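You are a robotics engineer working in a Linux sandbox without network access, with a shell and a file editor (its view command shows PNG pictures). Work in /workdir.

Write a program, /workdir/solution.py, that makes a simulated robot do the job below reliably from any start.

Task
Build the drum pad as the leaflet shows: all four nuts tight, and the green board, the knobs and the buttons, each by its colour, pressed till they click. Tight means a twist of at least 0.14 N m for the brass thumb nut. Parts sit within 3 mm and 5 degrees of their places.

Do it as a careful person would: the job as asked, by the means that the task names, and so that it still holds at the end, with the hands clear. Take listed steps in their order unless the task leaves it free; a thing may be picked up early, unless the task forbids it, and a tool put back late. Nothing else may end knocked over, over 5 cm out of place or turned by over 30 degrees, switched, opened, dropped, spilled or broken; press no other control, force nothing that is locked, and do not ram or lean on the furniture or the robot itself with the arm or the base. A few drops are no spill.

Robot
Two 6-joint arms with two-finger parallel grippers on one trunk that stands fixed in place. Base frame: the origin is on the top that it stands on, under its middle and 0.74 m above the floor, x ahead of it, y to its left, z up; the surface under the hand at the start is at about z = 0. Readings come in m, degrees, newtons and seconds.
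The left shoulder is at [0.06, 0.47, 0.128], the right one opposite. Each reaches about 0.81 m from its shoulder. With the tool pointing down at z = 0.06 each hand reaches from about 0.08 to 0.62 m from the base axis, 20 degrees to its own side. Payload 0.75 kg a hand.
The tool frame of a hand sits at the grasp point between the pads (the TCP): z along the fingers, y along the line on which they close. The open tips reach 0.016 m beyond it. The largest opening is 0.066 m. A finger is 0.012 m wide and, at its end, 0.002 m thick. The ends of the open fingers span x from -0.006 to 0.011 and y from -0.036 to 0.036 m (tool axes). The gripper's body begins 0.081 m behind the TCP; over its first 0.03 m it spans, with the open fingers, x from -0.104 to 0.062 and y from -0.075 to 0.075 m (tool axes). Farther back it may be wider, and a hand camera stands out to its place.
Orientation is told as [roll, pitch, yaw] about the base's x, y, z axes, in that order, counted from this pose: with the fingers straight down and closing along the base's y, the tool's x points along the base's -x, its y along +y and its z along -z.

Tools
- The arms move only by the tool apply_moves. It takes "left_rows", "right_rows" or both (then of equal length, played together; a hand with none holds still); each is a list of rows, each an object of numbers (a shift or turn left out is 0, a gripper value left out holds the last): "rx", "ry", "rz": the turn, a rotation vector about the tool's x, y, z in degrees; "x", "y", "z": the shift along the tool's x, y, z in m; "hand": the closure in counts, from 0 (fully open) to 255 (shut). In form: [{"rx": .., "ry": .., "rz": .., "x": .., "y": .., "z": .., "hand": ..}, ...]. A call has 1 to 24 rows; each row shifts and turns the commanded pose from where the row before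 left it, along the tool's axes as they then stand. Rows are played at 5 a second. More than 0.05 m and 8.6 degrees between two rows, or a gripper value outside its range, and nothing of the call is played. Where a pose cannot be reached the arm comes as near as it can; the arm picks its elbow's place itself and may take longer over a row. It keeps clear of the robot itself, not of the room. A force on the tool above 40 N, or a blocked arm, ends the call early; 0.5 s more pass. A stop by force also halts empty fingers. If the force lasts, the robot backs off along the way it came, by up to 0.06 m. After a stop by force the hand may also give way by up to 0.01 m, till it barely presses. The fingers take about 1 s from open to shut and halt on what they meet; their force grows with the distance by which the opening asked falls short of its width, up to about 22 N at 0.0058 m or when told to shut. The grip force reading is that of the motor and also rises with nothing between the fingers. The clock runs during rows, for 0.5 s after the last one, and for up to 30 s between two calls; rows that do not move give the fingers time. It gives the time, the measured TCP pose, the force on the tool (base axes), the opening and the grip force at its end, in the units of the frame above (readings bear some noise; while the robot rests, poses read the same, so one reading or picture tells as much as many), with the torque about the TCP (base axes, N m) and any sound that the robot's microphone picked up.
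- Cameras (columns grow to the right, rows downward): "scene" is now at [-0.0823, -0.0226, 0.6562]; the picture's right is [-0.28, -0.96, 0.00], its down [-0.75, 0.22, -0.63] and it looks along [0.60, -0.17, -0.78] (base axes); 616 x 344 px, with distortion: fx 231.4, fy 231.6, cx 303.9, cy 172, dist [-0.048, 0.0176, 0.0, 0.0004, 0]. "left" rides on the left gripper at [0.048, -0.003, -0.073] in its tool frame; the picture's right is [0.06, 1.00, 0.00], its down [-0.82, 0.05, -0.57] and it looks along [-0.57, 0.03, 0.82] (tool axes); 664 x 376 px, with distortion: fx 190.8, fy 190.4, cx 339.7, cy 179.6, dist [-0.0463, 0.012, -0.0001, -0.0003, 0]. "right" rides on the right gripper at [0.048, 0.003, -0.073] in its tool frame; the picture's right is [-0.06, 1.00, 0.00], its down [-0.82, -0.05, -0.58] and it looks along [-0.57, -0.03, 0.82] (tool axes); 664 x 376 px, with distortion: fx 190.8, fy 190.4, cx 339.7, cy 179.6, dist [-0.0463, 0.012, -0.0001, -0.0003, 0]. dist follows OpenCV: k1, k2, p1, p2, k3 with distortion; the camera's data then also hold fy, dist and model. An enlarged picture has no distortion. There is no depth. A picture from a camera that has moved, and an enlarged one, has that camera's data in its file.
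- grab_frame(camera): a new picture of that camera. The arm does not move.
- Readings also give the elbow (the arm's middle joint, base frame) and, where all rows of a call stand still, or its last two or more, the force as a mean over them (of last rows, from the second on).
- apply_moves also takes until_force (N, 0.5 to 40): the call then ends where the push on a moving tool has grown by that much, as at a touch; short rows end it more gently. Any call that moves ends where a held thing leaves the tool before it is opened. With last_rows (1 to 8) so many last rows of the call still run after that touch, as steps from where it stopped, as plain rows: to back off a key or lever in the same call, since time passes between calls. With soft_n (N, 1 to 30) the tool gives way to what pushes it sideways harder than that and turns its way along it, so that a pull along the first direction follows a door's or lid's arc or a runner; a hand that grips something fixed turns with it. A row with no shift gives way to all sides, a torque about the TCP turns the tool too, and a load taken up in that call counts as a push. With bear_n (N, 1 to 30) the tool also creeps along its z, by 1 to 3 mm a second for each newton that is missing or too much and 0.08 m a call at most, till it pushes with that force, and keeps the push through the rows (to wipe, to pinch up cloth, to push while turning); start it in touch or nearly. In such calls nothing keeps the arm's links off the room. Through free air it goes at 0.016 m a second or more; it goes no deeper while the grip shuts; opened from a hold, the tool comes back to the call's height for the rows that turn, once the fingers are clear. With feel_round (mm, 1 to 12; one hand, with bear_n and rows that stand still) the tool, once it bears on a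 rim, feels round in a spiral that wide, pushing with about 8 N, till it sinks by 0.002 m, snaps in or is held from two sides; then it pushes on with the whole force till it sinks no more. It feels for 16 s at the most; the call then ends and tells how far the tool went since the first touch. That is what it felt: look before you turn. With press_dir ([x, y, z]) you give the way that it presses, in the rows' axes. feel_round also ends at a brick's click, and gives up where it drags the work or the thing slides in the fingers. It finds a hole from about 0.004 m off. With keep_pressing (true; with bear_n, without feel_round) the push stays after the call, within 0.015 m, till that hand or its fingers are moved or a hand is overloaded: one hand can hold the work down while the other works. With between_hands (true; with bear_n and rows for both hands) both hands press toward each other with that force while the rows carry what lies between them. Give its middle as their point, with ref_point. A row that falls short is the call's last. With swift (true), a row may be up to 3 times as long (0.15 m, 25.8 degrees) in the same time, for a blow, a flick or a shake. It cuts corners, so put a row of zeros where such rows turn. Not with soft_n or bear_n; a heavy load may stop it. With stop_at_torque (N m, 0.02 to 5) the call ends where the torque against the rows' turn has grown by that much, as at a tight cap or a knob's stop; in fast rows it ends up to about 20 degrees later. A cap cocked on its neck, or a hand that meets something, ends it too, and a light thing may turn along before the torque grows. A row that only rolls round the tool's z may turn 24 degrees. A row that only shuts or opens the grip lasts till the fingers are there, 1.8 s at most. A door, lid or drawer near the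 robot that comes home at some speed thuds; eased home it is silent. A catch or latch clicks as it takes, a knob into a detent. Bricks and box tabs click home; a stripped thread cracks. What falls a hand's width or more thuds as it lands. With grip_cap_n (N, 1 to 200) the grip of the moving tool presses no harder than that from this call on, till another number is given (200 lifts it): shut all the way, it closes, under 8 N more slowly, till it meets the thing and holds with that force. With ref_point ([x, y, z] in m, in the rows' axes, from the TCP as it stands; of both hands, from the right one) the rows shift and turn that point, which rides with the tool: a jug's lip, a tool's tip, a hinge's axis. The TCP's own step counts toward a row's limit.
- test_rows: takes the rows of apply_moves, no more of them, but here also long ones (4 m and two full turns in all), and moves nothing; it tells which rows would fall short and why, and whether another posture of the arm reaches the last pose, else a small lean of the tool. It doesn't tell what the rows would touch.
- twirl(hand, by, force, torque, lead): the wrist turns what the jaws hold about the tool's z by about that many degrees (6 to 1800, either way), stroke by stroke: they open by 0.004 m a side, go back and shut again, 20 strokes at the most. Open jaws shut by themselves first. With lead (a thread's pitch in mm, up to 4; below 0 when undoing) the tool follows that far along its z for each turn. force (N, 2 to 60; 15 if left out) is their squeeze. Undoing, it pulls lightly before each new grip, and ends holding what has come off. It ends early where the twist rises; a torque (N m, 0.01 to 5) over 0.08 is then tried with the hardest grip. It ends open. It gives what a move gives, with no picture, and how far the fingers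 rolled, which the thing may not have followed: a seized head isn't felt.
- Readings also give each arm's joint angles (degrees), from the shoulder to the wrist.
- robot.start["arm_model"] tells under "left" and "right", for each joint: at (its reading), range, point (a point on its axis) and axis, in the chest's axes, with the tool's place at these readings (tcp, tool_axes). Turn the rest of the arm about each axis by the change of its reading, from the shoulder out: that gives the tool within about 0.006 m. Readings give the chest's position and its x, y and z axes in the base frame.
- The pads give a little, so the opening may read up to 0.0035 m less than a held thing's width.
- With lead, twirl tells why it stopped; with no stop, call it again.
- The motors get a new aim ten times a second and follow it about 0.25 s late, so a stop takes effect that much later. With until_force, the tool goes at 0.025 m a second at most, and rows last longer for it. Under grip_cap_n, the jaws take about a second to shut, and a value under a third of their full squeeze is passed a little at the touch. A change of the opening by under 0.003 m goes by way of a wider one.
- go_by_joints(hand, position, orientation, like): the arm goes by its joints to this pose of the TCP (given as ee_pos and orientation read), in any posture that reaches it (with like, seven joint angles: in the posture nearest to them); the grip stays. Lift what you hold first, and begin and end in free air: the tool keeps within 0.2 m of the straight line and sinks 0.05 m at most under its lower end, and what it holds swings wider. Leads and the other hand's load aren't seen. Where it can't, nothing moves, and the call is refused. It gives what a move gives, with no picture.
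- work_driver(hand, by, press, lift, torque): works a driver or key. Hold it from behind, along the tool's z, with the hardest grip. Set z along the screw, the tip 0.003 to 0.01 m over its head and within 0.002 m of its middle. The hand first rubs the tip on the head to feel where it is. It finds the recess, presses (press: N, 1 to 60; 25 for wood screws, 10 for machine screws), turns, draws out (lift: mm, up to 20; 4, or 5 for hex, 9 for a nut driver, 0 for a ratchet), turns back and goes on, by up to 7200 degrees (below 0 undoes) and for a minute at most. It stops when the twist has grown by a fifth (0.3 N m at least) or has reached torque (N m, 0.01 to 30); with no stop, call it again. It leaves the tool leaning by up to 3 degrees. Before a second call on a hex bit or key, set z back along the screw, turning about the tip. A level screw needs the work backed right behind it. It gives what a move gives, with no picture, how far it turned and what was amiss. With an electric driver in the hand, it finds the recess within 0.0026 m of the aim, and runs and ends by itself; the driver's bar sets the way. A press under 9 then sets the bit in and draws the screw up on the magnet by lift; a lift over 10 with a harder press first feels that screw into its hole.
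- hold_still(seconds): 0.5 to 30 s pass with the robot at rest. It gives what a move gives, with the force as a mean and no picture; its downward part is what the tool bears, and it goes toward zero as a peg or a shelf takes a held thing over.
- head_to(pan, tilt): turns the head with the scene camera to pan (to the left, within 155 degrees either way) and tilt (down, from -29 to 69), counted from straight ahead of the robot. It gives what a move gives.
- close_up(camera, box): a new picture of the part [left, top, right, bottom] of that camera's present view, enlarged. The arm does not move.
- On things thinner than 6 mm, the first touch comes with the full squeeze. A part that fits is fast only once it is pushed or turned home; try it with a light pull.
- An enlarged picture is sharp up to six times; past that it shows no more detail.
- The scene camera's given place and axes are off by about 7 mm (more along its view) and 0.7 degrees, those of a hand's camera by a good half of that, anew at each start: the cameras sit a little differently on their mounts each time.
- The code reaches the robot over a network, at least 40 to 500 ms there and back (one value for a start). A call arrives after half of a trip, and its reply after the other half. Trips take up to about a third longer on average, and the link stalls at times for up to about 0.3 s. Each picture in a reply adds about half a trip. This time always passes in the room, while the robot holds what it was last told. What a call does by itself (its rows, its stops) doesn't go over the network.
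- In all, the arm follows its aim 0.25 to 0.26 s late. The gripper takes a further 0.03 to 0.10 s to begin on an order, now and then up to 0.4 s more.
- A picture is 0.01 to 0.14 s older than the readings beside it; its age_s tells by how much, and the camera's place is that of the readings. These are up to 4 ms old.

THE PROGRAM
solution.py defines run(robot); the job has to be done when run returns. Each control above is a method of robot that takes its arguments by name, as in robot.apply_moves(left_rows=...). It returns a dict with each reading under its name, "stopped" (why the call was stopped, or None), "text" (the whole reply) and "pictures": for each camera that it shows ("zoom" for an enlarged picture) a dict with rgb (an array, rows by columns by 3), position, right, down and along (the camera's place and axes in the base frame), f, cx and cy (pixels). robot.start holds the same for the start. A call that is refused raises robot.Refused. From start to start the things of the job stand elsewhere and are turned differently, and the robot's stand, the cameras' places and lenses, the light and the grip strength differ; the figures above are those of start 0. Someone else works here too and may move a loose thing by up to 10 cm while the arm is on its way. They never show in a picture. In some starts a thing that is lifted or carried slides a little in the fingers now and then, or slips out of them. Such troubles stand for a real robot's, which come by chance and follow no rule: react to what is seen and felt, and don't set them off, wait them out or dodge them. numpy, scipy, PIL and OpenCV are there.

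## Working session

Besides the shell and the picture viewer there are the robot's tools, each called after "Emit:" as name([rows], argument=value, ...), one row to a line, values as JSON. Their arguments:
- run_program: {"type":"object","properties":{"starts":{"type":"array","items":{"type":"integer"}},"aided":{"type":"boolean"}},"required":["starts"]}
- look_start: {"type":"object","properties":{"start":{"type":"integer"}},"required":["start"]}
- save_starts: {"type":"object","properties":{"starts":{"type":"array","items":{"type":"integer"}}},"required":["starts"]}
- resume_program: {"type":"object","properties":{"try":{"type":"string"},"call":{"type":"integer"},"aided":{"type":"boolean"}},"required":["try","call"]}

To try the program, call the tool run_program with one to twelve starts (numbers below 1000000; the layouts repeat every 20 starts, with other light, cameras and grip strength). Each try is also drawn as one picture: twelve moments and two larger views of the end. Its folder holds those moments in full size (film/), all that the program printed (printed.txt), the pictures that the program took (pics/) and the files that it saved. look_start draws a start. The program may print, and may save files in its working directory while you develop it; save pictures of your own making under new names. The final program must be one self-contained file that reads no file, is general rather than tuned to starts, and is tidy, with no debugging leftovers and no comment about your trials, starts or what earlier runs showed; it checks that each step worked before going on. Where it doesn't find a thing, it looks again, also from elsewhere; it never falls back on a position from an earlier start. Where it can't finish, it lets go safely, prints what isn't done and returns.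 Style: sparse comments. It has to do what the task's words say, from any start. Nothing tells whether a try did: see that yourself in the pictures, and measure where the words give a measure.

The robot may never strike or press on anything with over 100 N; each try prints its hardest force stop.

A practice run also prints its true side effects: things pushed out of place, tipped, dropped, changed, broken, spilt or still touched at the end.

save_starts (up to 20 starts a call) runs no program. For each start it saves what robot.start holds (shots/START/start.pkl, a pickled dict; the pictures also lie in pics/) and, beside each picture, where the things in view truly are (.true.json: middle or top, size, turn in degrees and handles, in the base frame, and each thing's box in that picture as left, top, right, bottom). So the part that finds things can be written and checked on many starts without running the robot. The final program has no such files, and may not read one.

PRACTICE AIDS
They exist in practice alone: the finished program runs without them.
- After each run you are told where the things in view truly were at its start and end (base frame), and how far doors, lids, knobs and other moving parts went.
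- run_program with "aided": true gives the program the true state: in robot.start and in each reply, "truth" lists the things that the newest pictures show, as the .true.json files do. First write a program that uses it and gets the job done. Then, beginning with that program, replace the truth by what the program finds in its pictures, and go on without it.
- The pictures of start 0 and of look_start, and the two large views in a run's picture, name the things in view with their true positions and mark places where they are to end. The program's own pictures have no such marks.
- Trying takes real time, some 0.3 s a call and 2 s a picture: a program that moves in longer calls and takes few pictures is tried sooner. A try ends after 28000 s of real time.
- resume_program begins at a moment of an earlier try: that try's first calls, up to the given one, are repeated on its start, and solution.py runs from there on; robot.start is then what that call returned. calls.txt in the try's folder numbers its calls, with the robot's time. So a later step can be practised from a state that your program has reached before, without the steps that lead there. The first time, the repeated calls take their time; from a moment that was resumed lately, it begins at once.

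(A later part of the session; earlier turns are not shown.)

```bash
cd /workdir && cat src/a_geom.py src/b_edges.py
```

```text
"""Builds the finger drum pad with two soft arms, guided by the hand cameras.

The arms' readings are off by millimetres and degrees, so every picture is fitted to an edge
model of the kit. That gives the hand's true pose, and it trains a model of the arm's error.
Poses are 4 x 4 matrices in the kit's frame: the origin is on the bench under the case's
middle, x points to the case's back, y to its left.
"""
from functools import cache
from itertools import chain, islice, zip_longest

import cv2
import numpy as np
from scipy import ndimage, spatial
from scipy.spatial.transform import Rotation

cv2.setNumThreads(1)
MM = 1e-3
DEG = np.pi / 180
EX, EY, EZ = np.eye(3)
DOWN = np.diag([-1.0, 1.0, -1.0])


# ---------------------------------------------------------------- geometry

def unit(v):
    v = np.asarray(v, float)
    return v / np.maximum(np.linalg.norm(v, axis=-1, keepdims=True), 1e-12)


def norm(v):
    return float(np.linalg.norm(v))


def rot(v):
    return cv2.Rodrigues(np.asarray(v, float))[0]


def rotvec(R):
    s = 0.5 * np.array([R[2, 1] - R[1, 2], R[0, 2] - R[2, 0], R[1, 0] - R[0, 1]])
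    c, n = 0.5 * (np.trace(R) - 1), norm(s)
    if c < -0.99:
        return Rotation.from_matrix(R).as_rotvec()
    return s if n < 1e-9 else s * np.arctan2(n, c) / n


def frame(R=None, p=(0, 0, 0)):
    T = np.eye(4)
    if R is not None:
        T[:3, :3] = R
    T[:3, 3] = p
    return T


def inv(T):
    return frame(T[:3, :3].T, -T[:3, :3].T @ T[:3, 3])


def apply(T, X):
    return np.asarray(X, float) @ T[:3, :3].T + T[:3, 3]


def shifted(T, d):
    return frame(T[:3, :3], T[:3, 3] + d)


def nudged(T, d):
    """T shifted by d[:3] and turned about its own origin by d[3:], both in the outer axes."""
    return frame(rot(d[3:]) @ T[:3, :3], T[:3, 3] + d[:3])


def offset(A, B):
    """The d for which nudged(B, d) is A."""
    return np.r_[A[:3, 3] - B[:3, 3], rotvec(A[:3, :3] @ B[:3, :3].T)]


def square(R):
    U, _, V = np.linalg.svd(np.asarray(R, float))
    return U @ V


def angle_between(a, b):
    return float(np.arccos(np.clip(unit(a) @ unit(b), -1, 1)))


def aligning(a, b):
    """The least rotation that takes direction a to b."""
    axis = np.cross(unit(a), unit(b))
    if norm(axis) < 1e-6:
        axis = np.cross(a, EX if abs(unit(a)[0]) < 0.9 else EY)
    return rot(unit(axis) * angle_between(a, b))


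def heading(a):
    return np.array([np.cos(a), np.sin(a), 0.0])


def pointing_down(yaw):
    return rot(EZ * yaw) @ DOWN


def wrap(a, period=2 * np.pi):
    return (a + period / 2) % period - period / 2


def spread(shift, turn, axes=np.eye(3)):
    """Information matrix of a pose known to so many mm and degrees (numbers or triples)."""
    scaled = np.kron(np.eye(2), axes) / np.r_[np.broadcast_to(shift, 3) * MM, np.broadcast_to(turn, 3) * DEG]
    return scaled @ scaled.T


# ---------------------------------------------------------------- pictures

class Picture:
    """One picture with its lens. told is the camera's pose as the robot reads it, cam the true one."""

    def __init__(self, data):
        self.rgb = np.ascontiguousarray(data["rgb"], np.uint8)
        self.h, self.w = self.rgb.shape[:2]
        self.f = np.array([data["f"], data.get("fy", data["f"])], float)
        self.c = np.array([data["cx"], data["cy"]], float)
        self.dist = np.array(data.get("dist", np.zeros(5)), float)
        self.told = frame(square(np.array([data["right"], data["down"], data["along"]]).T), data["position"])
        self.cam, self.hidden, self.sure, self.height_doubt = self.told, None, False, MM
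        self._lab = None

    @property
    def lab(self):
        if self._lab is None:
            self._lab = cv2.GaussianBlur(to_lab(self.rgb), (0, 0), 0.7)
        return self._lab

    def bend(self, n):
        k1, k2, p1, p2, k3 = self.dist
        x, y = n[..., 0], n[..., 1]
        r2 = np.minimum(x * x + y * y, 6.0)
        g = 1 + r2 * (k1 + r2 * (k2 + r2 * k3))
        return np.stack([x * g + 2 * p1 * x * y + p2 * (r2 + 2 * x * x),
                         y * g + p1 * (r2 + 2 * y * y) + 2 * p2 * x * y], -1)

    def project(self, X):
        """Pixels of points given in the camera's frame."""
        n = X[..., :2] / np.maximum(X[..., 2:], 1e-3)
        return (self.bend(n) if self.dist.any() else n) * self.f + self.c

    def rays(self, uv):
        goal = (np.asarray(uv, float) - self.c) / self.f
        n = goal.copy()
        for _ in range(12 if self.dist.any() else 0):
            n += goal - self.bend(n)
        return np.concatenate([n, np.ones_like(n[..., :1])], -1)

    def pixels(self, X):
        return self.project(apply(inv(self.cam), X))

    def on_level(self, uv, z):
        d = self.rays(uv) @ self.cam[:3, :3].T
        return self.cam[:3, 3] + d * (z - self.cam[2, 3]) / np.minimum(d[..., 2:], -1e-3)

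    def box_round(self, centre, radius):
        """The part of the picture to enlarge for a ball given in the camera's frame."""
        uv = self.project(centre + radius * np.vstack([np.eye(3), -np.eye(3)]))
        size = np.array([self.w, self.h])
        span = size * np.clip((np.ptp(uv, axis=0) / size).max(), 1 / 6, 0.8)
        corner = np.clip(self.project(centre) - span / 2, 0, size - span)
        return [int(v) for v in np.r_[corner, corner + span]]

    def patch(self, centre, radius, grain):
        """A picture that looks straight at a ball, with pixels of the size grain there and with full contrast."""
        X = apply(inv(self.cam), centre)
        R, n, f = aligning(EZ, X), int(radius / grain), norm(X) / grain
        v, u = np.mgrid[-n:n + 1, -n:n + 1]
        uv = self.project(np.dstack([u, v, np.full(u.shape, f)]) @ R.T)
        shrink = norm(uv[n, n + 1] - uv[n, n])
        rgb = cv2.GaussianBlur(self.rgb, (0, 0), 0.35 * min(shrink, 12)) if shrink > 1.3 else self.rgb
        right, down, along = (self.cam[:3, :3] @ R).T
        pic = Picture(dict(rgb=sample(rgb, uv), f=f, cx=n, cy=n, right=right, down=down, along=along, position=self.cam[:3, 3]))
        pic.hidden = ~self.shows(uv)
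        pic.lab[:] *= 8.5 / np.clip(np.percentile(np.linalg.norm(np.dstack(slopes(pic.lab)), axis=2), 95), 4, 8.5)
        return pic

    def sees(self, X, margin=2):
        X = apply(inv(self.cam), X)
        return (np.abs(X[..., :2]).max(-1) < 2.3 * X[..., 2]) & self.shows(self.project(X), margin)

    def shows(self, uv, margin=2):
        u, v = uv[..., 0], uv[..., 1]
        ok = (u >= margin) & (v >= margin) & (u < self.w - 1 - margin) & (v < self.h - 1 - margin)
        if self.hidden is not None:
            ok &= ~self.hidden[np.clip(v + 0.5, 0, self.h - 1).astype(int), np.clip(u + 0.5, 0, self.w - 1).astype(int)]
        return ok


def to_lab(rgb):
    return cv2.cvtColor(rgb.astype(np.float32) / 255, cv2.COLOR_RGB2Lab)


def sample(image, uv):
    """Bilinear samples of an image at an array of pixel places."""
    flat = np.clip(uv.reshape(-1, 2), -9, 9999).astype(np.float32)
    n = len(flat)
    grid = np.resize(flat, (n // 4096 + 1, min(n, 4096), 2))
    out = cv2.remap(image, grid, None, cv2.INTER_LINEAR, borderMode=cv2.BORDER_REPLICATE)
    return out.reshape((-1,) + image.shape[2:])[:n].reshape(uv.shape[:-1] + image.shape[2:])


def slopes(image):
    return [cv2.Sobel(image, cv2.CV_32F, *d) / 8 for d in ((1, 0), (0, 1))]


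# ---------------------------------------------------------------- fitting edge models

ANY = (0, 0, 0)
LIGHTER, DARKER = (1, 0, 0), (-1, 0, 0)


class Edges:
    """Points on a body's edges, each between a flat face and a wall.

    tone is the way that the colour (in Lab) differs inside the body's outline from outside.
    A crease is used whenever its face shows, any other point only where it forms the outline.
    """

    def __init__(self, table=None, blocks=()):
        self.table = np.zeros((0, 17)) if table is None else table
        self.blocks = list(blocks)

    def __add__(self, other):
        return Edges(np.vstack([self.table, other.table]), self.blocks + other.blocks)

    @staticmethod
    def of(points, tangent, face, wall, tone, crease=False, weight=1.0):
        n = len(points)
        columns = [np.broadcast_to(np.asarray(c, float), (n, 3)) for c in (points, tangent, face, wall, unit(tone))]
        return Edges(np.hstack(columns + [np.tile([float(crease), weight], (n, 1))]))

    def at(self, T):
        table = self.table.copy()
        table[:, :3] = apply(T, table[:, :3])
        for k in (3, 6, 9):
            table[:, k:k + 3] = table[:, k:k + 3] @ T[:3, :3].T
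        return Edges(table, [(T @ B, half) for B, half in self.blocks])

    def plain(self):
        """The same edges, with no hue asked of them."""
        table = self.table.copy()
        table[table[:, 13:15].any(1), 12:15] = 0
        return Edges(table, self.blocks)

    def seen_from(self, eye):
        """Rows of place, tangent, inward direction, tone and weight for the points in sight."""
        t = self.table
        view = unit(eye - t[:, :3])
        face, wall = (view * t[:, 6:9]).sum(1), (view * t[:, 9:12]).sum(1)
        keep = ((face > 0.05) & ((wall < 0.03) | (t[:, 15] > 0))) | ((face < 0.03) & (wall > 0.03))
        inward = -np.where((face > 0.05)[:, None], t[:, 9:12], t[:, 6:9] + t[:, 9:12])
        weight = t[:, 16:] * np.linalg.norm(np.cross(view, t[:, 3:6]), axis=1, keepdims=True)
        rows = np.hstack([t[:, :6], inward, t[:, 12:15], weight])[keep]
        return rows[~behind(self.blocks, rows[:, :3], eye)]


def behind(blocks, X, eye):
    """Which points have one of the boxes or drums between them and the eye."""
    hit = np.zeros(len(X), bool)
    for B, half in blocks:
        a = (X - B[:3, 3]) @ B[:3, :3]
        d = (eye - B[:3, 3]) @ B[:3, :3] - a + 1e-9
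        if len(half) == 3:
            t0, t1 = (-half - a) / d, (half - a) / d
        else:
            dd = (d[:, :2] ** 2).sum(1)
            nearest = -(a[:, :2] * d[:, :2]).sum(1) / dd
            chord = np.sqrt(np.maximum(nearest ** 2 - ((a[:, :2] ** 2).sum(1) - half[0] ** 2) / dd, 0))
            t0 = np.stack([nearest - chord, (-half[1] - a[:, 2]) / d[:, 2]], 1)
            t1 = np.stack([nearest + chord, (half[1] - a[:, 2]) / d[:, 2]], 1)
        hit |= np.minimum(np.maximum(t0, t1).min(1), 1) > np.maximum(np.minimum(t0, t1).max(1), 0)
    return hit


def block(x, y, half, z0, z1):
    """A box, or with one half size a drum, that hides what is behind it. The builders take mm."""
    return Edges(blocks=[(frame(None, np.array([x, y, (z0 + z1) / 2]) * MM),
                          (np.r_[half, (z1 - z0) / 2] - 0.15) * MM)])


def line(a, b, face, wall, tone, step=3.0, trim=1.5, **kind):
    a, b = np.array(a, float), np.array(b, float)
    along = unit(b - a)
    points = np.linspace(a + trim * along, b - trim * along, max(2, round(norm(b - a) / step)))
    return Edges.of(points * MM, along, face, wall, tone, **kind)


def oblong(x, y, hx, hy, z, tone, up=1, out=1, **kind):
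    edges = Edges()
    for s in (1, -1):
        edges += line((x + s * hx, y - hy, z), (x + s * hx, y + hy, z), up * EZ, out * s * EX, tone, **kind)
        edges += line((x - hx, y + s * hy, z), (x + hx, y + s * hy, z), up * EZ, out * s * EY, tone, **kind)
    return edges


def cuboid(x, y, hx, hy, z0, z1, tone):
    edges = oblong(x, y, hx, hy, z1, tone, crease=True) + oblong(x, y, hx, hy, z0, tone, up=-1)
    for s in (1, -1):
        for t in (1, -1):
            edges += line((x + s * hx, y + t * hy, z0), (x + s * hx, y + t * hy, z1), s * EX, t * EY, tone)
    return edges + block(x, y, (hx, hy), z0, z1)


def ring(x, y, r, z, tone, up=1, out=1, n=28, **kind):
    a = np.arange(n) * 2 * np.pi / n
    radial = np.stack([np.cos(a), np.sin(a), 0 * a], 1)
    return Edges.of((radial * r + [x, y, z]) * MM, np.cross(EZ, radial), up * EZ, out * radial, tone, **kind)


def flank(x, y, r0, z0, r1, z1, tone, levels=4, n=48, **kind):
    """The sides of a drum or cone; only those on the outline are ever used."""
    a = np.repeat(np.arange(n) * 2 * np.pi / n, levels)
    t = np.tile((np.arange(levels) + 0.7) / (levels + 0.4), n)[:, None]
    before, radial, after = (np.stack([np.cos(a + d), np.sin(a + d), 0 * a], 1) for d in (-np.pi / n, 0, np.pi / n))
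    points = radial * (r0 + t * (r1 - r0)) + EZ * (z0 + t * (z1 - z0)) + [x, y, 0]
    faces = [unit(side * (z1 - z0) + EZ * (r0 - r1)) for side in (before, after)]
    return Edges.of(points * MM, unit(radial * (r1 - r0) + EZ * (z1 - z0)), *faces, tone, **kind)


def traced(pic, shape, T):
    """A shape at pose T in the camera's frame: its points, their pixels and inward normals, tones, weights."""
    rows = shape.seen_from(inv(T)[:3, 3])
    X = apply(T, rows[:, :3])
    uv = pic.project(X)
    keep = (X[:, 2] > 0.02) & (np.abs(X[:, :2]).max(1) < 2.3 * X[:, 2]) & pic.shows(uv)
    rows, X, uv = rows[keep], X[keep], uv[keep]
    slope = np.stack([(pic.project(X + 1e-5 * e) - uv) / 1e-5 for e in np.eye(3)], -1)
    along = unit(np.einsum("nij,nj->ni", slope, rows[:, 3:6] @ T[:3, :3].T))
    normal = along[:, ::-1] * [1, -1]
    inward = np.einsum("nij,nj->ni", slope, rows[:, 6:9] @ T[:3, :3].T)
    normal *= np.where((normal * inward).sum(1) < 0, -1, 1)[:, None]
    return X, uv, normal, np.einsum("ni,nij->nj", normal, slope), rows[:, 9:12], rows[:, 12]


def edge_strength(pic, uv, normal, tone, steps, blur=1.0):
    """The colour step across each point's edge, at the given distances along its normal."""
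    along = normal[:, ::-1] * [1, -1]
    at = uv[:, None] + normal[:, None] * steps[None, :, None]
    side = np.array([-1.0, 0, 1.0])[:, None, None, None] * blur * along[None, :, None]
    half = blur * normal[None, :, None]
    step = (sample(pic.lab, at + side + half) - sample(pic.lab, at + side - half)).mean(0)
    signed = np.einsum("nsc,nc->ns", step, tone)
    strength = np.where(tone.any(1)[:, None], signed, np.linalg.norm(step, axis=2))
    return np.maximum(strength, 0) * pic.shows(at, 1)


def nearest_edges(pic, uv, normal, tone, reach):
    """For each point the distance to the picture's best edge near it, and how distinct that is."""
    pitch = max(0.5, reach / 10)
    steps = np.arange(-np.ceil(reach / pitch) - 1, np.ceil(reach / pitch) + 2) * pitch
    g = edge_strength(pic, uv, normal, tone, steps, max(1.0, pitch * 0.7))
    mid = g[:, 1:-1]
    peak = (mid >= g[:, :-2]) & (mid > g[:, 2:]) & (mid > 1.5)
    merit = peak * np.sqrt(mid) * np.exp(-0.5 * (steps[1:-1] / (0.8 * reach)) ** 2)
    k, i = merit.argmax(1) + 1, np.arange(len(uv))
    a, b, c = g[i, k - 1], g[i, k], g[i, k + 1]
    distance = steps[k] + pitch * np.clip(0.5 * (a - c) / np.minimum(a - 2 * b + c, -1e-6), -0.5, 0.5)
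    return distance, (merit.max(1) > 0) * np.clip((b - 1.0) / 6.0, 0, 1)


class Fit:
    """A fitted pose, its information matrix, the share of the model's edges found, and their count."""

    def __init__(self, pose, info, share, count):
        self.pose, self.info, self.share, self.count = pose, info, share, count


def fit(views, shape, pose, prior, reaches, moving_camera=False, guess=None):
    """Fits a shape's pose in views, pairs of a picture and its camera's pose.

    With moving_camera the shape stands still, and pose is that of the tool that carries the cameras.
    prior is the information matrix of the given pose, guess another pose to begin from.
    """
    T = pose if guess is None else guess
    info, share, count = np.zeros((6, 6)), 0.0, 0.0
    for reach in reaches:
        J, r, w, weight, near = [], [], [], [], []
        for pic, cam in views:
            world = T @ cam if moving_camera else cam
            X, uv, normal, slope, tone, wt = traced(pic, shape, inv(world) if moving_camera else inv(cam) @ T)
            if len(X) == 0:
                continue
            scale = max(1.5, reach * pic.f[0] / views[0][0].f[0])
            distance, clear = nearest_edges(pic, uv, normal, tone, scale)
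            g = slope @ world[:3, :3].T * (-1 if moving_camera else 1)
            J.append(np.hstack([g, np.cross(apply(world, X) - T[:3, 3], g)]))
            r.append(distance), w.append(clear * wt), weight.append(wt), near.append(np.full(len(X), scale))
        if sum(map(len, r)) < 6:
            return Fit(T, np.zeros((6, 6)), 0.0, 0.0)
        J, r, w, weight, near = map(np.concatenate, (J, r, w, weight, near))
        d, away = np.zeros(6), offset(T, pose)
        for narrow in (1.0, 0.6, 0.4, 0.35):
            k = w / (1 + ((r - J @ d) / (narrow * near)) ** 2) ** 2 / (0.6 * near) ** 2
            info = J.T @ (J * k[:, None])
            d = np.linalg.solve(info + prior, J.T @ (k * r) - prior @ away)
        T = nudged(T, d)
        count = float((w * np.exp(-0.5 * ((r - J @ d) / (0.5 * near)) ** 2)).sum())
        share = count / weight.sum()
    return Fit(T, info, share, count)


def likely_views(pic, shape, cams, count):
    """Of many camera poses close to the first, the indices of those that best explain the blurred picture."""
    X, _, normal, _, tone, _ = traced(pic, shape, inv(cams[0]))
    if len(X) < 10:
        return [0]
    some = slice(None, None, len(X) // 220 + 1)
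    X, normal, tone = apply(cams[0], X[some]), normal[some], tone[some]
    soft, scores = slopes(cv2.GaussianBlur(pic.lab, (0, 0), 3.0)), []
    for batch in np.array_split(np.array(cams), len(cams) // 300 + 1):
        uv = pic.project((X[None] - batch[:, None, :3, 3]) @ batch[:, :3, :3])
        step = sum(sample(s, uv) * normal[None, :, k, None] for k, s in enumerate(soft))
        scores.append((np.tanh((step * tone).sum(2) / 1.2) * pic.shows(uv)).sum(1))
    return list(np.argsort(-np.concatenate(scores))[:count])
```

```bash
cd /workdir && cat src/c_kin.py src/d_kit.py src/e_parts.py src/f_bench.py
```

```text
# ---------------------------------------------------------------- an arm's kinematics

def turn_z(a):
    c, s = np.cos(a), np.sin(a)
    return np.array([[c, -s, 0], [s, c, 0], [0, 0, 1]])


def turn_y(a):
    c, s = np.cos(a), np.sin(a)
    return np.array([[c, 0, s], [0, 1, 0], [-s, 0, c]])


class Linkage:
    """Angles are waist, shoulder from upright, elbow from straight, forearm roll, wrist pitch, tool roll."""

    LOW = np.array([-170, -80, 9, -100, -95, -168]) * DEG
    HIGH = np.array([170, 78, 155, 100, 123, 168]) * DEG

    def __init__(self, start, side):
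        model = start["arm_model"][side]
        chest = frame(np.array(start["chest axes"]).T, start["chest position"])
        points = apply(chest, model["point"])
        self.shoulder, elbow, wrist = points[1], points[3], points[5]
        self.upper, self.fore = norm(elbow - self.shoulder), norm(wrist - elbow)
        self.first_pose = chest @ frame(square(np.array(model["tool_axes"]).T), model["tcp"])
        self.hand = EZ * norm(self.first_pose[:3, 3] - wrist)

    def chain(self, q):
        R1 = turn_z(q[0])
        elbow = self.shoulder + self.upper * (R1 @ turn_y(q[1]))[:, 2]
        R3 = R1 @ turn_y(q[1] + q[2])
        wrist = elbow + self.fore * R3[:, 2]
        R4 = R3 @ turn_z(q[3])
        R = R4 @ turn_y(q[4]) @ turn_z(q[5])
        axes = np.array([EZ, R1[:, 1], R1[:, 1], R3[:, 2], R4[:, 1], R[:, 2]])
        return frame(R, wrist + R @ self.hand), axes, np.array([self.shoulder, self.shoulder, elbow, wrist, wrist, wrist])

    def pose(self, q):
        return self.chain(q)[0]

    def jacobian(self, q, point=(0, 0, 0)):
        T, axes, origins = self.chain(q)
        return np.vstack([np.cross(axes, apply(T, point) - origins).T, axes.T])

    def angles(self, T):
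        """The elbow-up angles for a tool pose; out of reach the elbow's is zero."""
        w = apply(T, -self.hand) - self.shoulder
        a, b = self.upper, self.fore
        q3 = np.arccos(np.clip((w @ w - a * a - b * b) / (2 * a * b), -1, 1))
        q2 = np.arctan2(np.hypot(w[0], w[1]), w[2]) - np.arctan2(b * np.sin(q3), a + b * np.cos(q3))
        q1 = np.arctan2(w[1], w[0])
        M = (turn_z(q1) @ turn_y(q2 + q3)).T @ T[:3, :3]
        q4 = wrap(np.arctan2(M[1, 2], M[0, 2]), np.pi)
        M = turn_z(q4).T @ M
        return np.array([q1, q2, q3, q4, np.arctan2(M[0, 2], M[2, 2]), np.arctan2(M[1, 0], M[1, 1])])


# ---------------------------------------------------------------- the kit, in mm

MAT_TOP, CASE_FLOOR, CASE_TOP, LID_LEVEL, STUD_TOP, PLATE_THICK = 9.3, 20.3, 54.3, 54.9, 66.3, 3.0
MAT_HALF = (166.5, 336.6)
WOOD = (0, 0.6, 1)
STUDS = [(65, -85), (-65, -85), (-65, 85), (65, 85)]
SHAFTS = [(36, 52), (36, -52)]
BUTTON_HOLES = [(x, y) for x in (-5, -47) for y in (44, 0, -44)]


def place(x, y, z, yaw=0.0):
    return frame(turn_z(yaw * DEG), np.array([x, y, z]) * MM)


def mat_shape():
    return oblong(0.3, 0, *MAT_HALF, 8.3, (0, -0.3, -1), step=8, trim=10)


def case_outside():
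    e = oblong(0, 0, 79.6, 99.66, CASE_TOP, WOOD, step=4)
    for s in (1, -1):
        e += block(s * 75, 0, (4.7, 99.7), 9, CASE_TOP) + block(0, s * 95, (79.7, 4.7), 9, CASE_TOP)
        for t in (1, -1):
            e += block(s * 62.2, t * 82.2, (8, 8), 9, CASE_TOP)
    return e


def case_front():
    """The front wall and its name plate, which stay in sight when the top plate is on."""
    e = line((-79.6, -99, 21.4), (-79.6, 99, 21.4), -EX, -EZ, WOOD, step=4, crease=True)
    for s in (1, -1):
        e += line((-79.6, s * 99.5, 22), (-79.6, s * 99.5, 48), -EX, s * EY, WOOD, step=2, crease=True)
        e += line((-79.6, s * 35.3, 31), (-79.6, s * 35.3, 43), -EX, s * EY, LIGHTER, step=1, crease=True)
        e += line((-79.6, -35, 36.85 + s * 5.9), (-79.6, 35, 36.85 + s * 5.9), -EX, s * EZ, LIGHTER, crease=True)
    return e


def case_inside():
    e = oblong(0, 0, 70.2, 90.27, CASE_TOP, LIGHTER, out=-1, crease=True, trim=18, step=5)
    for s in (1, -1):
        e += oblong(36.1, s * 58, 13.2, 4.2, 27.15, LIGHTER)
        for t in (1, -1):
            corner = (s * 54.2, t * 74.27, CASE_TOP)
            e += line((s * 54.2, t * 90.27, CASE_TOP), corner, EZ, -s * EX, LIGHTER, crease=True)
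            e += line((s * 70.2, t * 74.27, CASE_TOP), corner, EZ, -t * EY, LIGHTER, crease=True)
    e += ring(-29.85, 40, 23.7, 26.25, LIGHTER, n=48) + ring(-29.85, 40, 21.38, 26.25, LIGHTER, out=-1, n=48)
    return e + oblong(-29.85, -37.9, 16.33, 27.23, 27.15, LIGHTER) + oblong(-29.85, -37.9, 14.2, 25.1, 27.15, LIGHTER, out=-1)


def battery_bay():
    return sum((block(-29.85 + s * 15.25, -37.9, (1.2, 27.2), 20, 27.3) + block(-29.85, -37.9 + s * 26.15, (16.3, 1.2), 20, 27.3)
                for s in (1, -1)), Edges())


def plate_shape():
    e = oblong(30, 0, 10.46, 25.44, 15.1, DARKER) + oblong(30, 0, 10.46, 25.44, PLATE_THICK, DARKER, up=-1)
    for z, up in ((PLATE_THICK, 1), (0, -1)):
        e += oblong(0, 0, 80, 100, z, LIGHTER, up=up, trim=6, step=4)
        for holes, radius, n in ((STUDS, 3.13, 12), (SHAFTS, 4.2, 12), (BUTTON_HOLES, 12.0, 28)):
            for x, y in holes:
                e += ring(x, y, radius, z, LIGHTER, up, -1, n)
    return e + block(30, 0, (10.46, 25.44), PLATE_THICK, 15.1)


def finger_shape(width):
    """The outline of the finger ends as the hand's own camera sees it."""
    e, t = Edges(), np.linspace(0.06, 1, 14)[:, None]
    for s in (1, -1):
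        y = s * width / 2 / MM
        for a, b, wall in (((9.0, y, 16), (15.3, y + s * 12.6, -14), s * EY),
                           ((8.7, y, 16), (-1.3, y, 16), EZ),
                           ((-1.6, y, 16), (-12.1, y + s * 2.9, -14), -EX)):
            a, b = np.array(a), np.array(b)
            e += Edges.of((a + t * (b - a)) * MM, unit(b - a), unit([48, 0, -89]), wall, DARKER, crease=True)
    return e


# ---------------------------------------------------------------- the loose parts, in mm

RED, GREEN, BLUE, YELLOW = (0, 1, 0.4), (-0.1, -1, 0.3), (-0.3, 0.2, -1), (0, -0.15, 1)
BRASS, PURPLE, DARK_PURPLE = (-0.35, 0, 1), (0, 1, -0.6), (-0.3, 1, -0.6)


def button_shape(tone):
    e = ring(0, 0, 10.2, 0, tone, up=-1, crease=True) + ring(0, 0, 11.8, 2.7, tone, up=-1) + flank(0, 0, 11.8, 3, 11.8, 15, tone, 7)
    e += ring(0, 0, 14.55, 16.1, tone, up=-1, crease=True) + flank(0, 0, 14.55, 17, 14.55, 22, tone, 3)
    e += ring(0, 0, 14.55, 22.85, tone) + ring(0, 0, 10.77, 24.3, DARKER, crease=True) + ring(0, 0, 10.25, 26.8, ANY)
    return e + block(0, 0, (10.2,), 0, 26.8) + block(0, 0, (11.8,), 2.7, 16.5) + block(0, 0, (14.55,), 16.1, 22.85)


def nut_shape():
    e = ring(0, 0, 5.8, 0, BRASS, up=-1, crease=True, n=20) + flank(0, 0, 5.8, 0, 5.8, 4, BRASS, 3)
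    e += ring(0, 0, 10.66, 4.7, BRASS, up=-1) + flank(0, 0, 10.66, 5, 10.66, 12, BRASS, 5) + ring(0, 0, 10.66, 12.2, BRASS)
    e += ring(0, 0, 10.05, 3.9, ANY, up=-1, crease=True) + ring(0, 0, 10.05, 13, ANY, crease=True)
    e += ring(0, 0, 3.38, 13, LIGHTER, out=-1, crease=True) + ring(0, 0, 2.8, 0, LIGHTER, -1, -1, crease=True)
    return e + block(0, 0, (5.8,), 0, 13) + block(0, 0, (10.66,), 4.45, 12.2)


def knob_shape():
    e = ring(0, 0, 10.46, 0, DARKER, up=-1) + flank(0, 0, 10.5, 0, 10.5, 16, DARKER, 8)
    return e + ring(0, 0, 9.23, 16.56, LIGHTER, crease=True) + block(0, 0, (10.4,), 0, 15) + block(0, 0, (9.2,), 0, 16.5)


def speaker_shape():
    e = ring(0, 0, 19.9, 0, ANY, up=-1, n=40, weight=0.3) + ring(0, 0, 20, 2.6, ANY, n=40, crease=True)
    e += ring(0, 0, 11, 6.5, DARKER, up=-1) + flank(0, 0, 11, 7, 11, 15, DARKER)
    e += ring(0, 0, 11, 14.9, LIGHTER, up=-1) + ring(0, 0, 11, 15.6, ANY)
    return e + block(0, 0, (10.9,), 0, 15.5) + block(0, 0, (19.9,), 0, 2.4)


def battery_shape():
    e = block(0, 0, (12.6, 23.6), 0.3, 16.1)
    for s in (1, -1):
        e += line((-12.6, s * 12.5, 16.5), (12.6, s * 12.5, 16.5), EZ, -s * EY, DARK_PURPLE, crease=True)
        for t in (1, -1):
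            z = 8.25 + t * 7.9
            e += line((-12.6, s * 23.65, z), (12.6, s * 23.65, z), t * EZ, s * EY, PURPLE)
            e += line((s * 12.8, -12, z), (s * 12.8, 12, z), t * EZ, s * EX, ANY)
            e += line((t * 13.1, s * 12.5, 0), (t * 13.1, s * 12.5, 16.5), t * EX, -s * EY, DARK_PURPLE, crease=True)
            e += line((t * 12.65, s * 23.65, 0), (t * 12.65, s * 23.65, 16.5), t * EX, s * EY, PURPLE)
            for end in (1, -1):
                e += line((s * 12.65, end * 12.5, z), (s * 12.65, end * 24, z), t * EZ, s * EX, PURPLE)
    return e


def board_shape():
    e = oblong(0, 0, 16.05, 66.1, 1.5, GREEN, trim=3) + oblong(0, 0, 16.05, 66.1, 0, GREEN, up=-1, trim=3)
    for s in (1, -1):
        e += ring(0, s * 31, 2.64, 1.5, ANY, out=-1, n=12) + cuboid(0, s * 52.1, 6.35, 6.4, 1.5, 8.8, ANY)
        e += flank(0, s * 52.1, 3, 16, 3, 41, ANY, 8) + ring(0, s * 52.1, 2.1, 42.6, ANY, n=10, crease=True)
        e += block(0, s * 52.1, (3,), 9, 42.6)
    return e + cuboid(0, 0, 9.84, 16.85, 1.5, 14.2, ANY) + block(0, 0, (16, 66), 0, 1.5)


def tinted(first, last, chroma):
    """A test for Lab colours with a hue from first to last degrees and at least that chroma."""
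    def test(lab):
        hue = np.degrees(np.arctan2(lab[..., 2], lab[..., 1]))
        return ((hue - first) % 360 < last - first) & (np.hypot(lab[..., 1], lab[..., 2]) > chroma)
    return test


def grey(lab):
    return np.clip((24 - np.hypot(lab[..., 1], lab[..., 2])) / 20, 0, 1)


class Kind:
    """A kind of part, with its origin in the middle of its underside.

    grips lists the width between the fingers, the hand's turn about the part (None: any) and the point held.
    cues lists the tones (None: its colour) and radii of the spots by which it stands out.
    colour tests its pixels, and coloured is the share of them that should pass.
    rests lists the tilts at which it lies still; folds is how many turns of it look alike (0: all).
    A part that is hued is fitted to the edges of its own colour alone.
    """

    def __init__(self, name, count, shape, height, grips, cues, colour, coloured=0.75, rests=(0,), folds=0, hued=False, slab=Edges()):
        self.name, self.count, self.rests, self.folds = name, count, rests, folds
        self.shape, self.plain, self.blocks = shape, shape if hued else shape.plain(), shape.blocks + slab.blocks
        self.grips = [(width * MM, turn, np.array(point) * MM) for width, turn, point in grips]
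        self.cues, self.colour, self.coloured, self.middle = cues, colour, coloured, EZ * height / 2 * MM
        rim = np.array([heading(a) for a in np.arange(12) * 30 * DEG])
        box = np.array([(x, y, 0) for x in (-1, 0, 1) for y in np.linspace(-1, 1, 5)])
        self.hulls = [np.vstack([apply(B, (rim * half[0] if len(half) == 2 else box * half) + s * half[-1] * EZ)
                                 for s in (1, -1)]) for B, half in self.blocks]
        self.corners = np.vstack(self.hulls + [2 * self.middle])
        self.radius = np.linalg.norm(self.corners - self.middle, axis=1).max()
        self.grain = np.sqrt(self.radius / 0.012) * 0.5 * MM

    def height(self, R):
        """How high its middle is when it lies on something, turned by R."""
        return -((self.corners - self.middle) @ R[2]).min()

    def at(self, R, middle):
        return frame(R, middle - R @ self.middle)

    def attitudes(self, tilts):
        """Rotations with these tilts, so closely spaced that a fit can start from one of them."""
        for tilt in np.array(tilts) * DEG:
            span = 2 * np.pi / (self.folds or 1)
            n = int(span * (1 if self.folds else 0.7 * np.sin(tilt)) * self.radius / (5 * self.grain)) + 1
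            yield from (turn_z(span * k / n) @ turn_y(tilt) for k in range(n))


def button_kind(name, count, tone, *hues):
    return Kind(name + " button", count, button_shape(tone), 28, [(29, None, (0, 0, 21))], [(None, 13), (tone, 13)], tinted(*hues),
                rests=(0, 78, 180))


YELLOW_BUTTON, GREEN_BUTTON = button_kind("yellow", 2, YELLOW, 62, 110, 11), button_kind("green", 1, GREEN, 115, 185, 14)
RED_BUTTON, BLUE_BUTTON = button_kind("red", 2, RED, 0, 50, 22), button_kind("blue", 1, BLUE, 262, 293, 15)
NUT = Kind("nut", 4, nut_shape(), 13, [(22, None, (0, 0, 8.5))], [(BRASS, 9), (DARKER, 2.7)], tinted(50, 115, 5), rests=(0, 90, 180))
KNOB = Kind("knob", 2, knob_shape(), 17, [(21, None, (0, 0, 10))], [(None, 10), (DARKER, 9), (BLUE, 10)], grey, 0.55, (0, 90, 180))
SPEAKER = Kind("speaker", 1, speaker_shape(), 16, [(22, None, (0, 0, 12.5)), (40, None, (0, 0, 2))],
               [(None, 17), (DARKER, 8), (BLUE, 17)], grey, 0.45, (0, 124, 180))
BATTERY = Kind("battery", 1, battery_shape(), 16.5, [(26, 90, (0, 0, 13.5)), (48, 0, (0, 0, 13.5))], [(None, 27)],
               tinted(288, 350, 10), 0.38, (0, 90), 2, hued=True)
BOARD = Kind("board", 1, board_shape(), 43, [(20, 90, (0, 0, 9.5)), (34, 0, (0, 0, 9.5))], [(None, 55)],
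             tinted(115, 185, 12), 0.42, folds=2)
PLATE = Kind("plate", 1, plate_shape(), 15, [(21, 90, (30, 0, 10.5))], [(None, 80), (DARKER, 20)], grey, 0.45,
             folds=1, slab=block(0, 0, (80, 100), 0, PLATE_THICK))
KINDS = [PLATE, BOARD, GREEN_BUTTON, RED_BUTTON, BLUE_BUTTON, BATTERY, SPEAKER, YELLOW_BUTTON, KNOB, NUT]


class Part:
    """merit tells how well it explained its picture. in_hand is its pose in the tool's frame while it is held."""

    def __init__(self, kind, pose, merit=0.0):
        self.kind, self.pose, self.merit = kind, pose, merit
        self.in_hand, self.examined, self.placed, self.failures = None, False, False, 0

    @property
    def middle(self):
        return apply(self.pose, self.kind.middle)

    @property
    def tilt(self):
        return angle_between(self.pose[:3, 2], EZ)

    def blocks(self):
        return [(self.pose @ B, half) for B, half in self.kind.blocks]

    def overlaps(self, other):
        inside = min(distance(self.blocks(), other.middle), distance(other.blocks(), self.middle))
        return inside < 0.005 or norm(self.middle - other.middle) < 0.015


# ---------------------------------------------------------------- what stands on the bench

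class Trouble(Exception):
    """A step didn't work out."""


def distance(blocks, X):
    """How far each point is from the nearest of the boxes and drums; negative inside."""
    nearest = np.full(X.shape[:-1], 1.0)
    for B, half in blocks:
        a = (X - B[:3, 3]) @ B[:3, :3]
        if len(half) == 2:
            a = np.stack([np.hypot(a[..., 0], a[..., 1]), a[..., 2]], -1)
        d = np.abs(a) - half
        nearest = np.minimum(nearest, np.linalg.norm(np.maximum(d, 0), axis=-1) + np.minimum(d.max(-1), 0))
    return nearest


def within(blocks, X, margin):
    """Those of the blocks that may come within a margin of the points."""
    apart = spatial.distance.cdist([B[:3, 3] for B, _ in blocks], X.reshape(-1, 3)).min(1)
    return [b for b, d in zip(blocks, apart) if d < b[1].sum() + margin]


@cache
def hand_points(width):
    """Points on the fingers, the gripper's body and its camera, and the extra berth that each needs."""
    points = [(x, s * (width / 2 / MM + thick), 16 - t, 0.05 * t) for t in (0, 6, 13, 21, 31, 45, 62, 80)
              for x in (-2 - 0.35 * t, 3.7, 9.5 + 0.2 * t) for s in (1, -1) for thick in (0, 2 + 0.4 * t)]
    points += [(x, y, z, 8) for x in np.linspace(-104, 62, 6) for y in np.linspace(-75, 75, 5) for z in (-81, -135)
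               if z == -81 or abs(y) == 75 or x in (-104, 62)]
    points += [(x, y, -62, 6) for x in (36, 64) for y in (-22, 22)] + [(0, 0, -200, 60)]
    points = np.array(points) * MM
    return points[:, :3], points[:, 3]


class Bench:
    """The landmarks, the fixed obstacles and the parts. base, case and lid are the poses of the robot,
    the case and the fitted plate. blanks are parts that weren't there at a close look."""

    def __init__(self, shoulders):
        self.shoulders = shoulders
        self.stand = block(0, 0, (30,), 0, 500).at(frame(turn_y(-11 * DEG))) + block(0, 0, (58,), 0, 25)
        for x, y, _ in np.array(shoulders) / MM:
            self.stand += block(x, y, (104,), 0, 14) + block(x, y, (66,), 0, 150)
        self.base, self.case, self.lid, self.parts = np.eye(4), np.eye(4), None, []
        self.clutter, self.sounds, self.blanks = np.zeros((0, 3)), [], []
        self.arrange()
        self.floors, self.walls = self.floors[:1], self.stand.blocks

    def arrange(self):
        """Takes up new poses of the robot, the case or the plate."""
        leaflet = block(0, 0, (8, 213), 0, 305).at(frame(turn_y(29 * DEG), (0.2, 0, 0)))
        floors = block(0, 0, (2000, 2000), -500, 0.15) + block(0, 0, np.add(MAT_HALF, 4), -50, MAT_TOP + 0.15)
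        floors += block(0, 0, (80, 100), 0, CASE_FLOOR + 0.15).at(self.case)
        case, lid = case_outside().at(self.case), Edges()
        if self.lid is None:
            self.work = case + case_inside().at(self.case)
        else:
            self.work, lid = Edges(blocks=case.blocks) + PLATE.shape.at(self.lid), Edges(blocks=PLATE.blocks).at(self.lid)
        studs = sum((block(x, y, (2.6,), 0, STUD_TOP) for x, y in STUDS), Edges()).at(self.case)
        self.landmarks = mat_shape() + self.work
        self.floors, self.walls = (floors + lid).blocks, (self.stand.at(self.base) + leaflet + case + studs + lid).blocks

    def move_case(self, pose, lid_change):
        for part in self.parts:
            if part.placed:
                part.pose = pose @ inv(self.case) @ part.pose
        self.case, self.lid = pose, None if self.lid is None else lid_change @ self.lid
        self.arrange()

    def level(self, point):
        """The height of what lies under a point."""
        return max(B[2, 3] + half[2] for B, half in self.floors if (np.abs(apply(inv(B), point))[:2] < half[:2]).all())

    def loose(self, kind=None):
        return [part for part in self.parts if not part.placed and part.in_hand is None and kind in (None, part.kind)]

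    def forget(self, part):
        self.parts = [other for other in self.parts if other is not part]

    def in_reach(self, point):
        return min(norm((apply(self.base, shoulder) - point)[:2]) for shoulder in self.shoulders) < 0.72 and point[0] < 0.33

    def take_in(self, seen):
        """Adds parts that were just seen, and drops the records that they outdate."""
        stale = [old for old in self.loose() if not any(old.overlaps(part) for part in seen)]
        self.parts = [old for old in self.parts if old in stale or old not in self.loose()] + seen
        for kind in {part.kind for part in seen}:
            apart = {old: min(norm(old.middle - part.middle) for part in seen if part.kind is kind) for old in stale if old.kind is kind}
            surplus = sum(part.kind is kind for part in self.parts) - kind.count
            for old in sorted(apart, key=apart.get)[:max(surplus, 0)]:
                self.forget(old)

    def listen(self, reply):
        for row in reply["text"].splitlines():
            if row.startswith("heard:"):
                self.sounds += [sound.strip() for sound in row[6:].split(",")]
        return reply

    def part_blocks(self, without=()):
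        return [b for part in self.parts if part not in without for b in part.blocks()]

    def obstacles(self, *without):
        return self.floors + self.walls + self.part_blocks(without)

    def sight(self):
        return self.landmarks + Edges(blocks=self.part_blocks())
```

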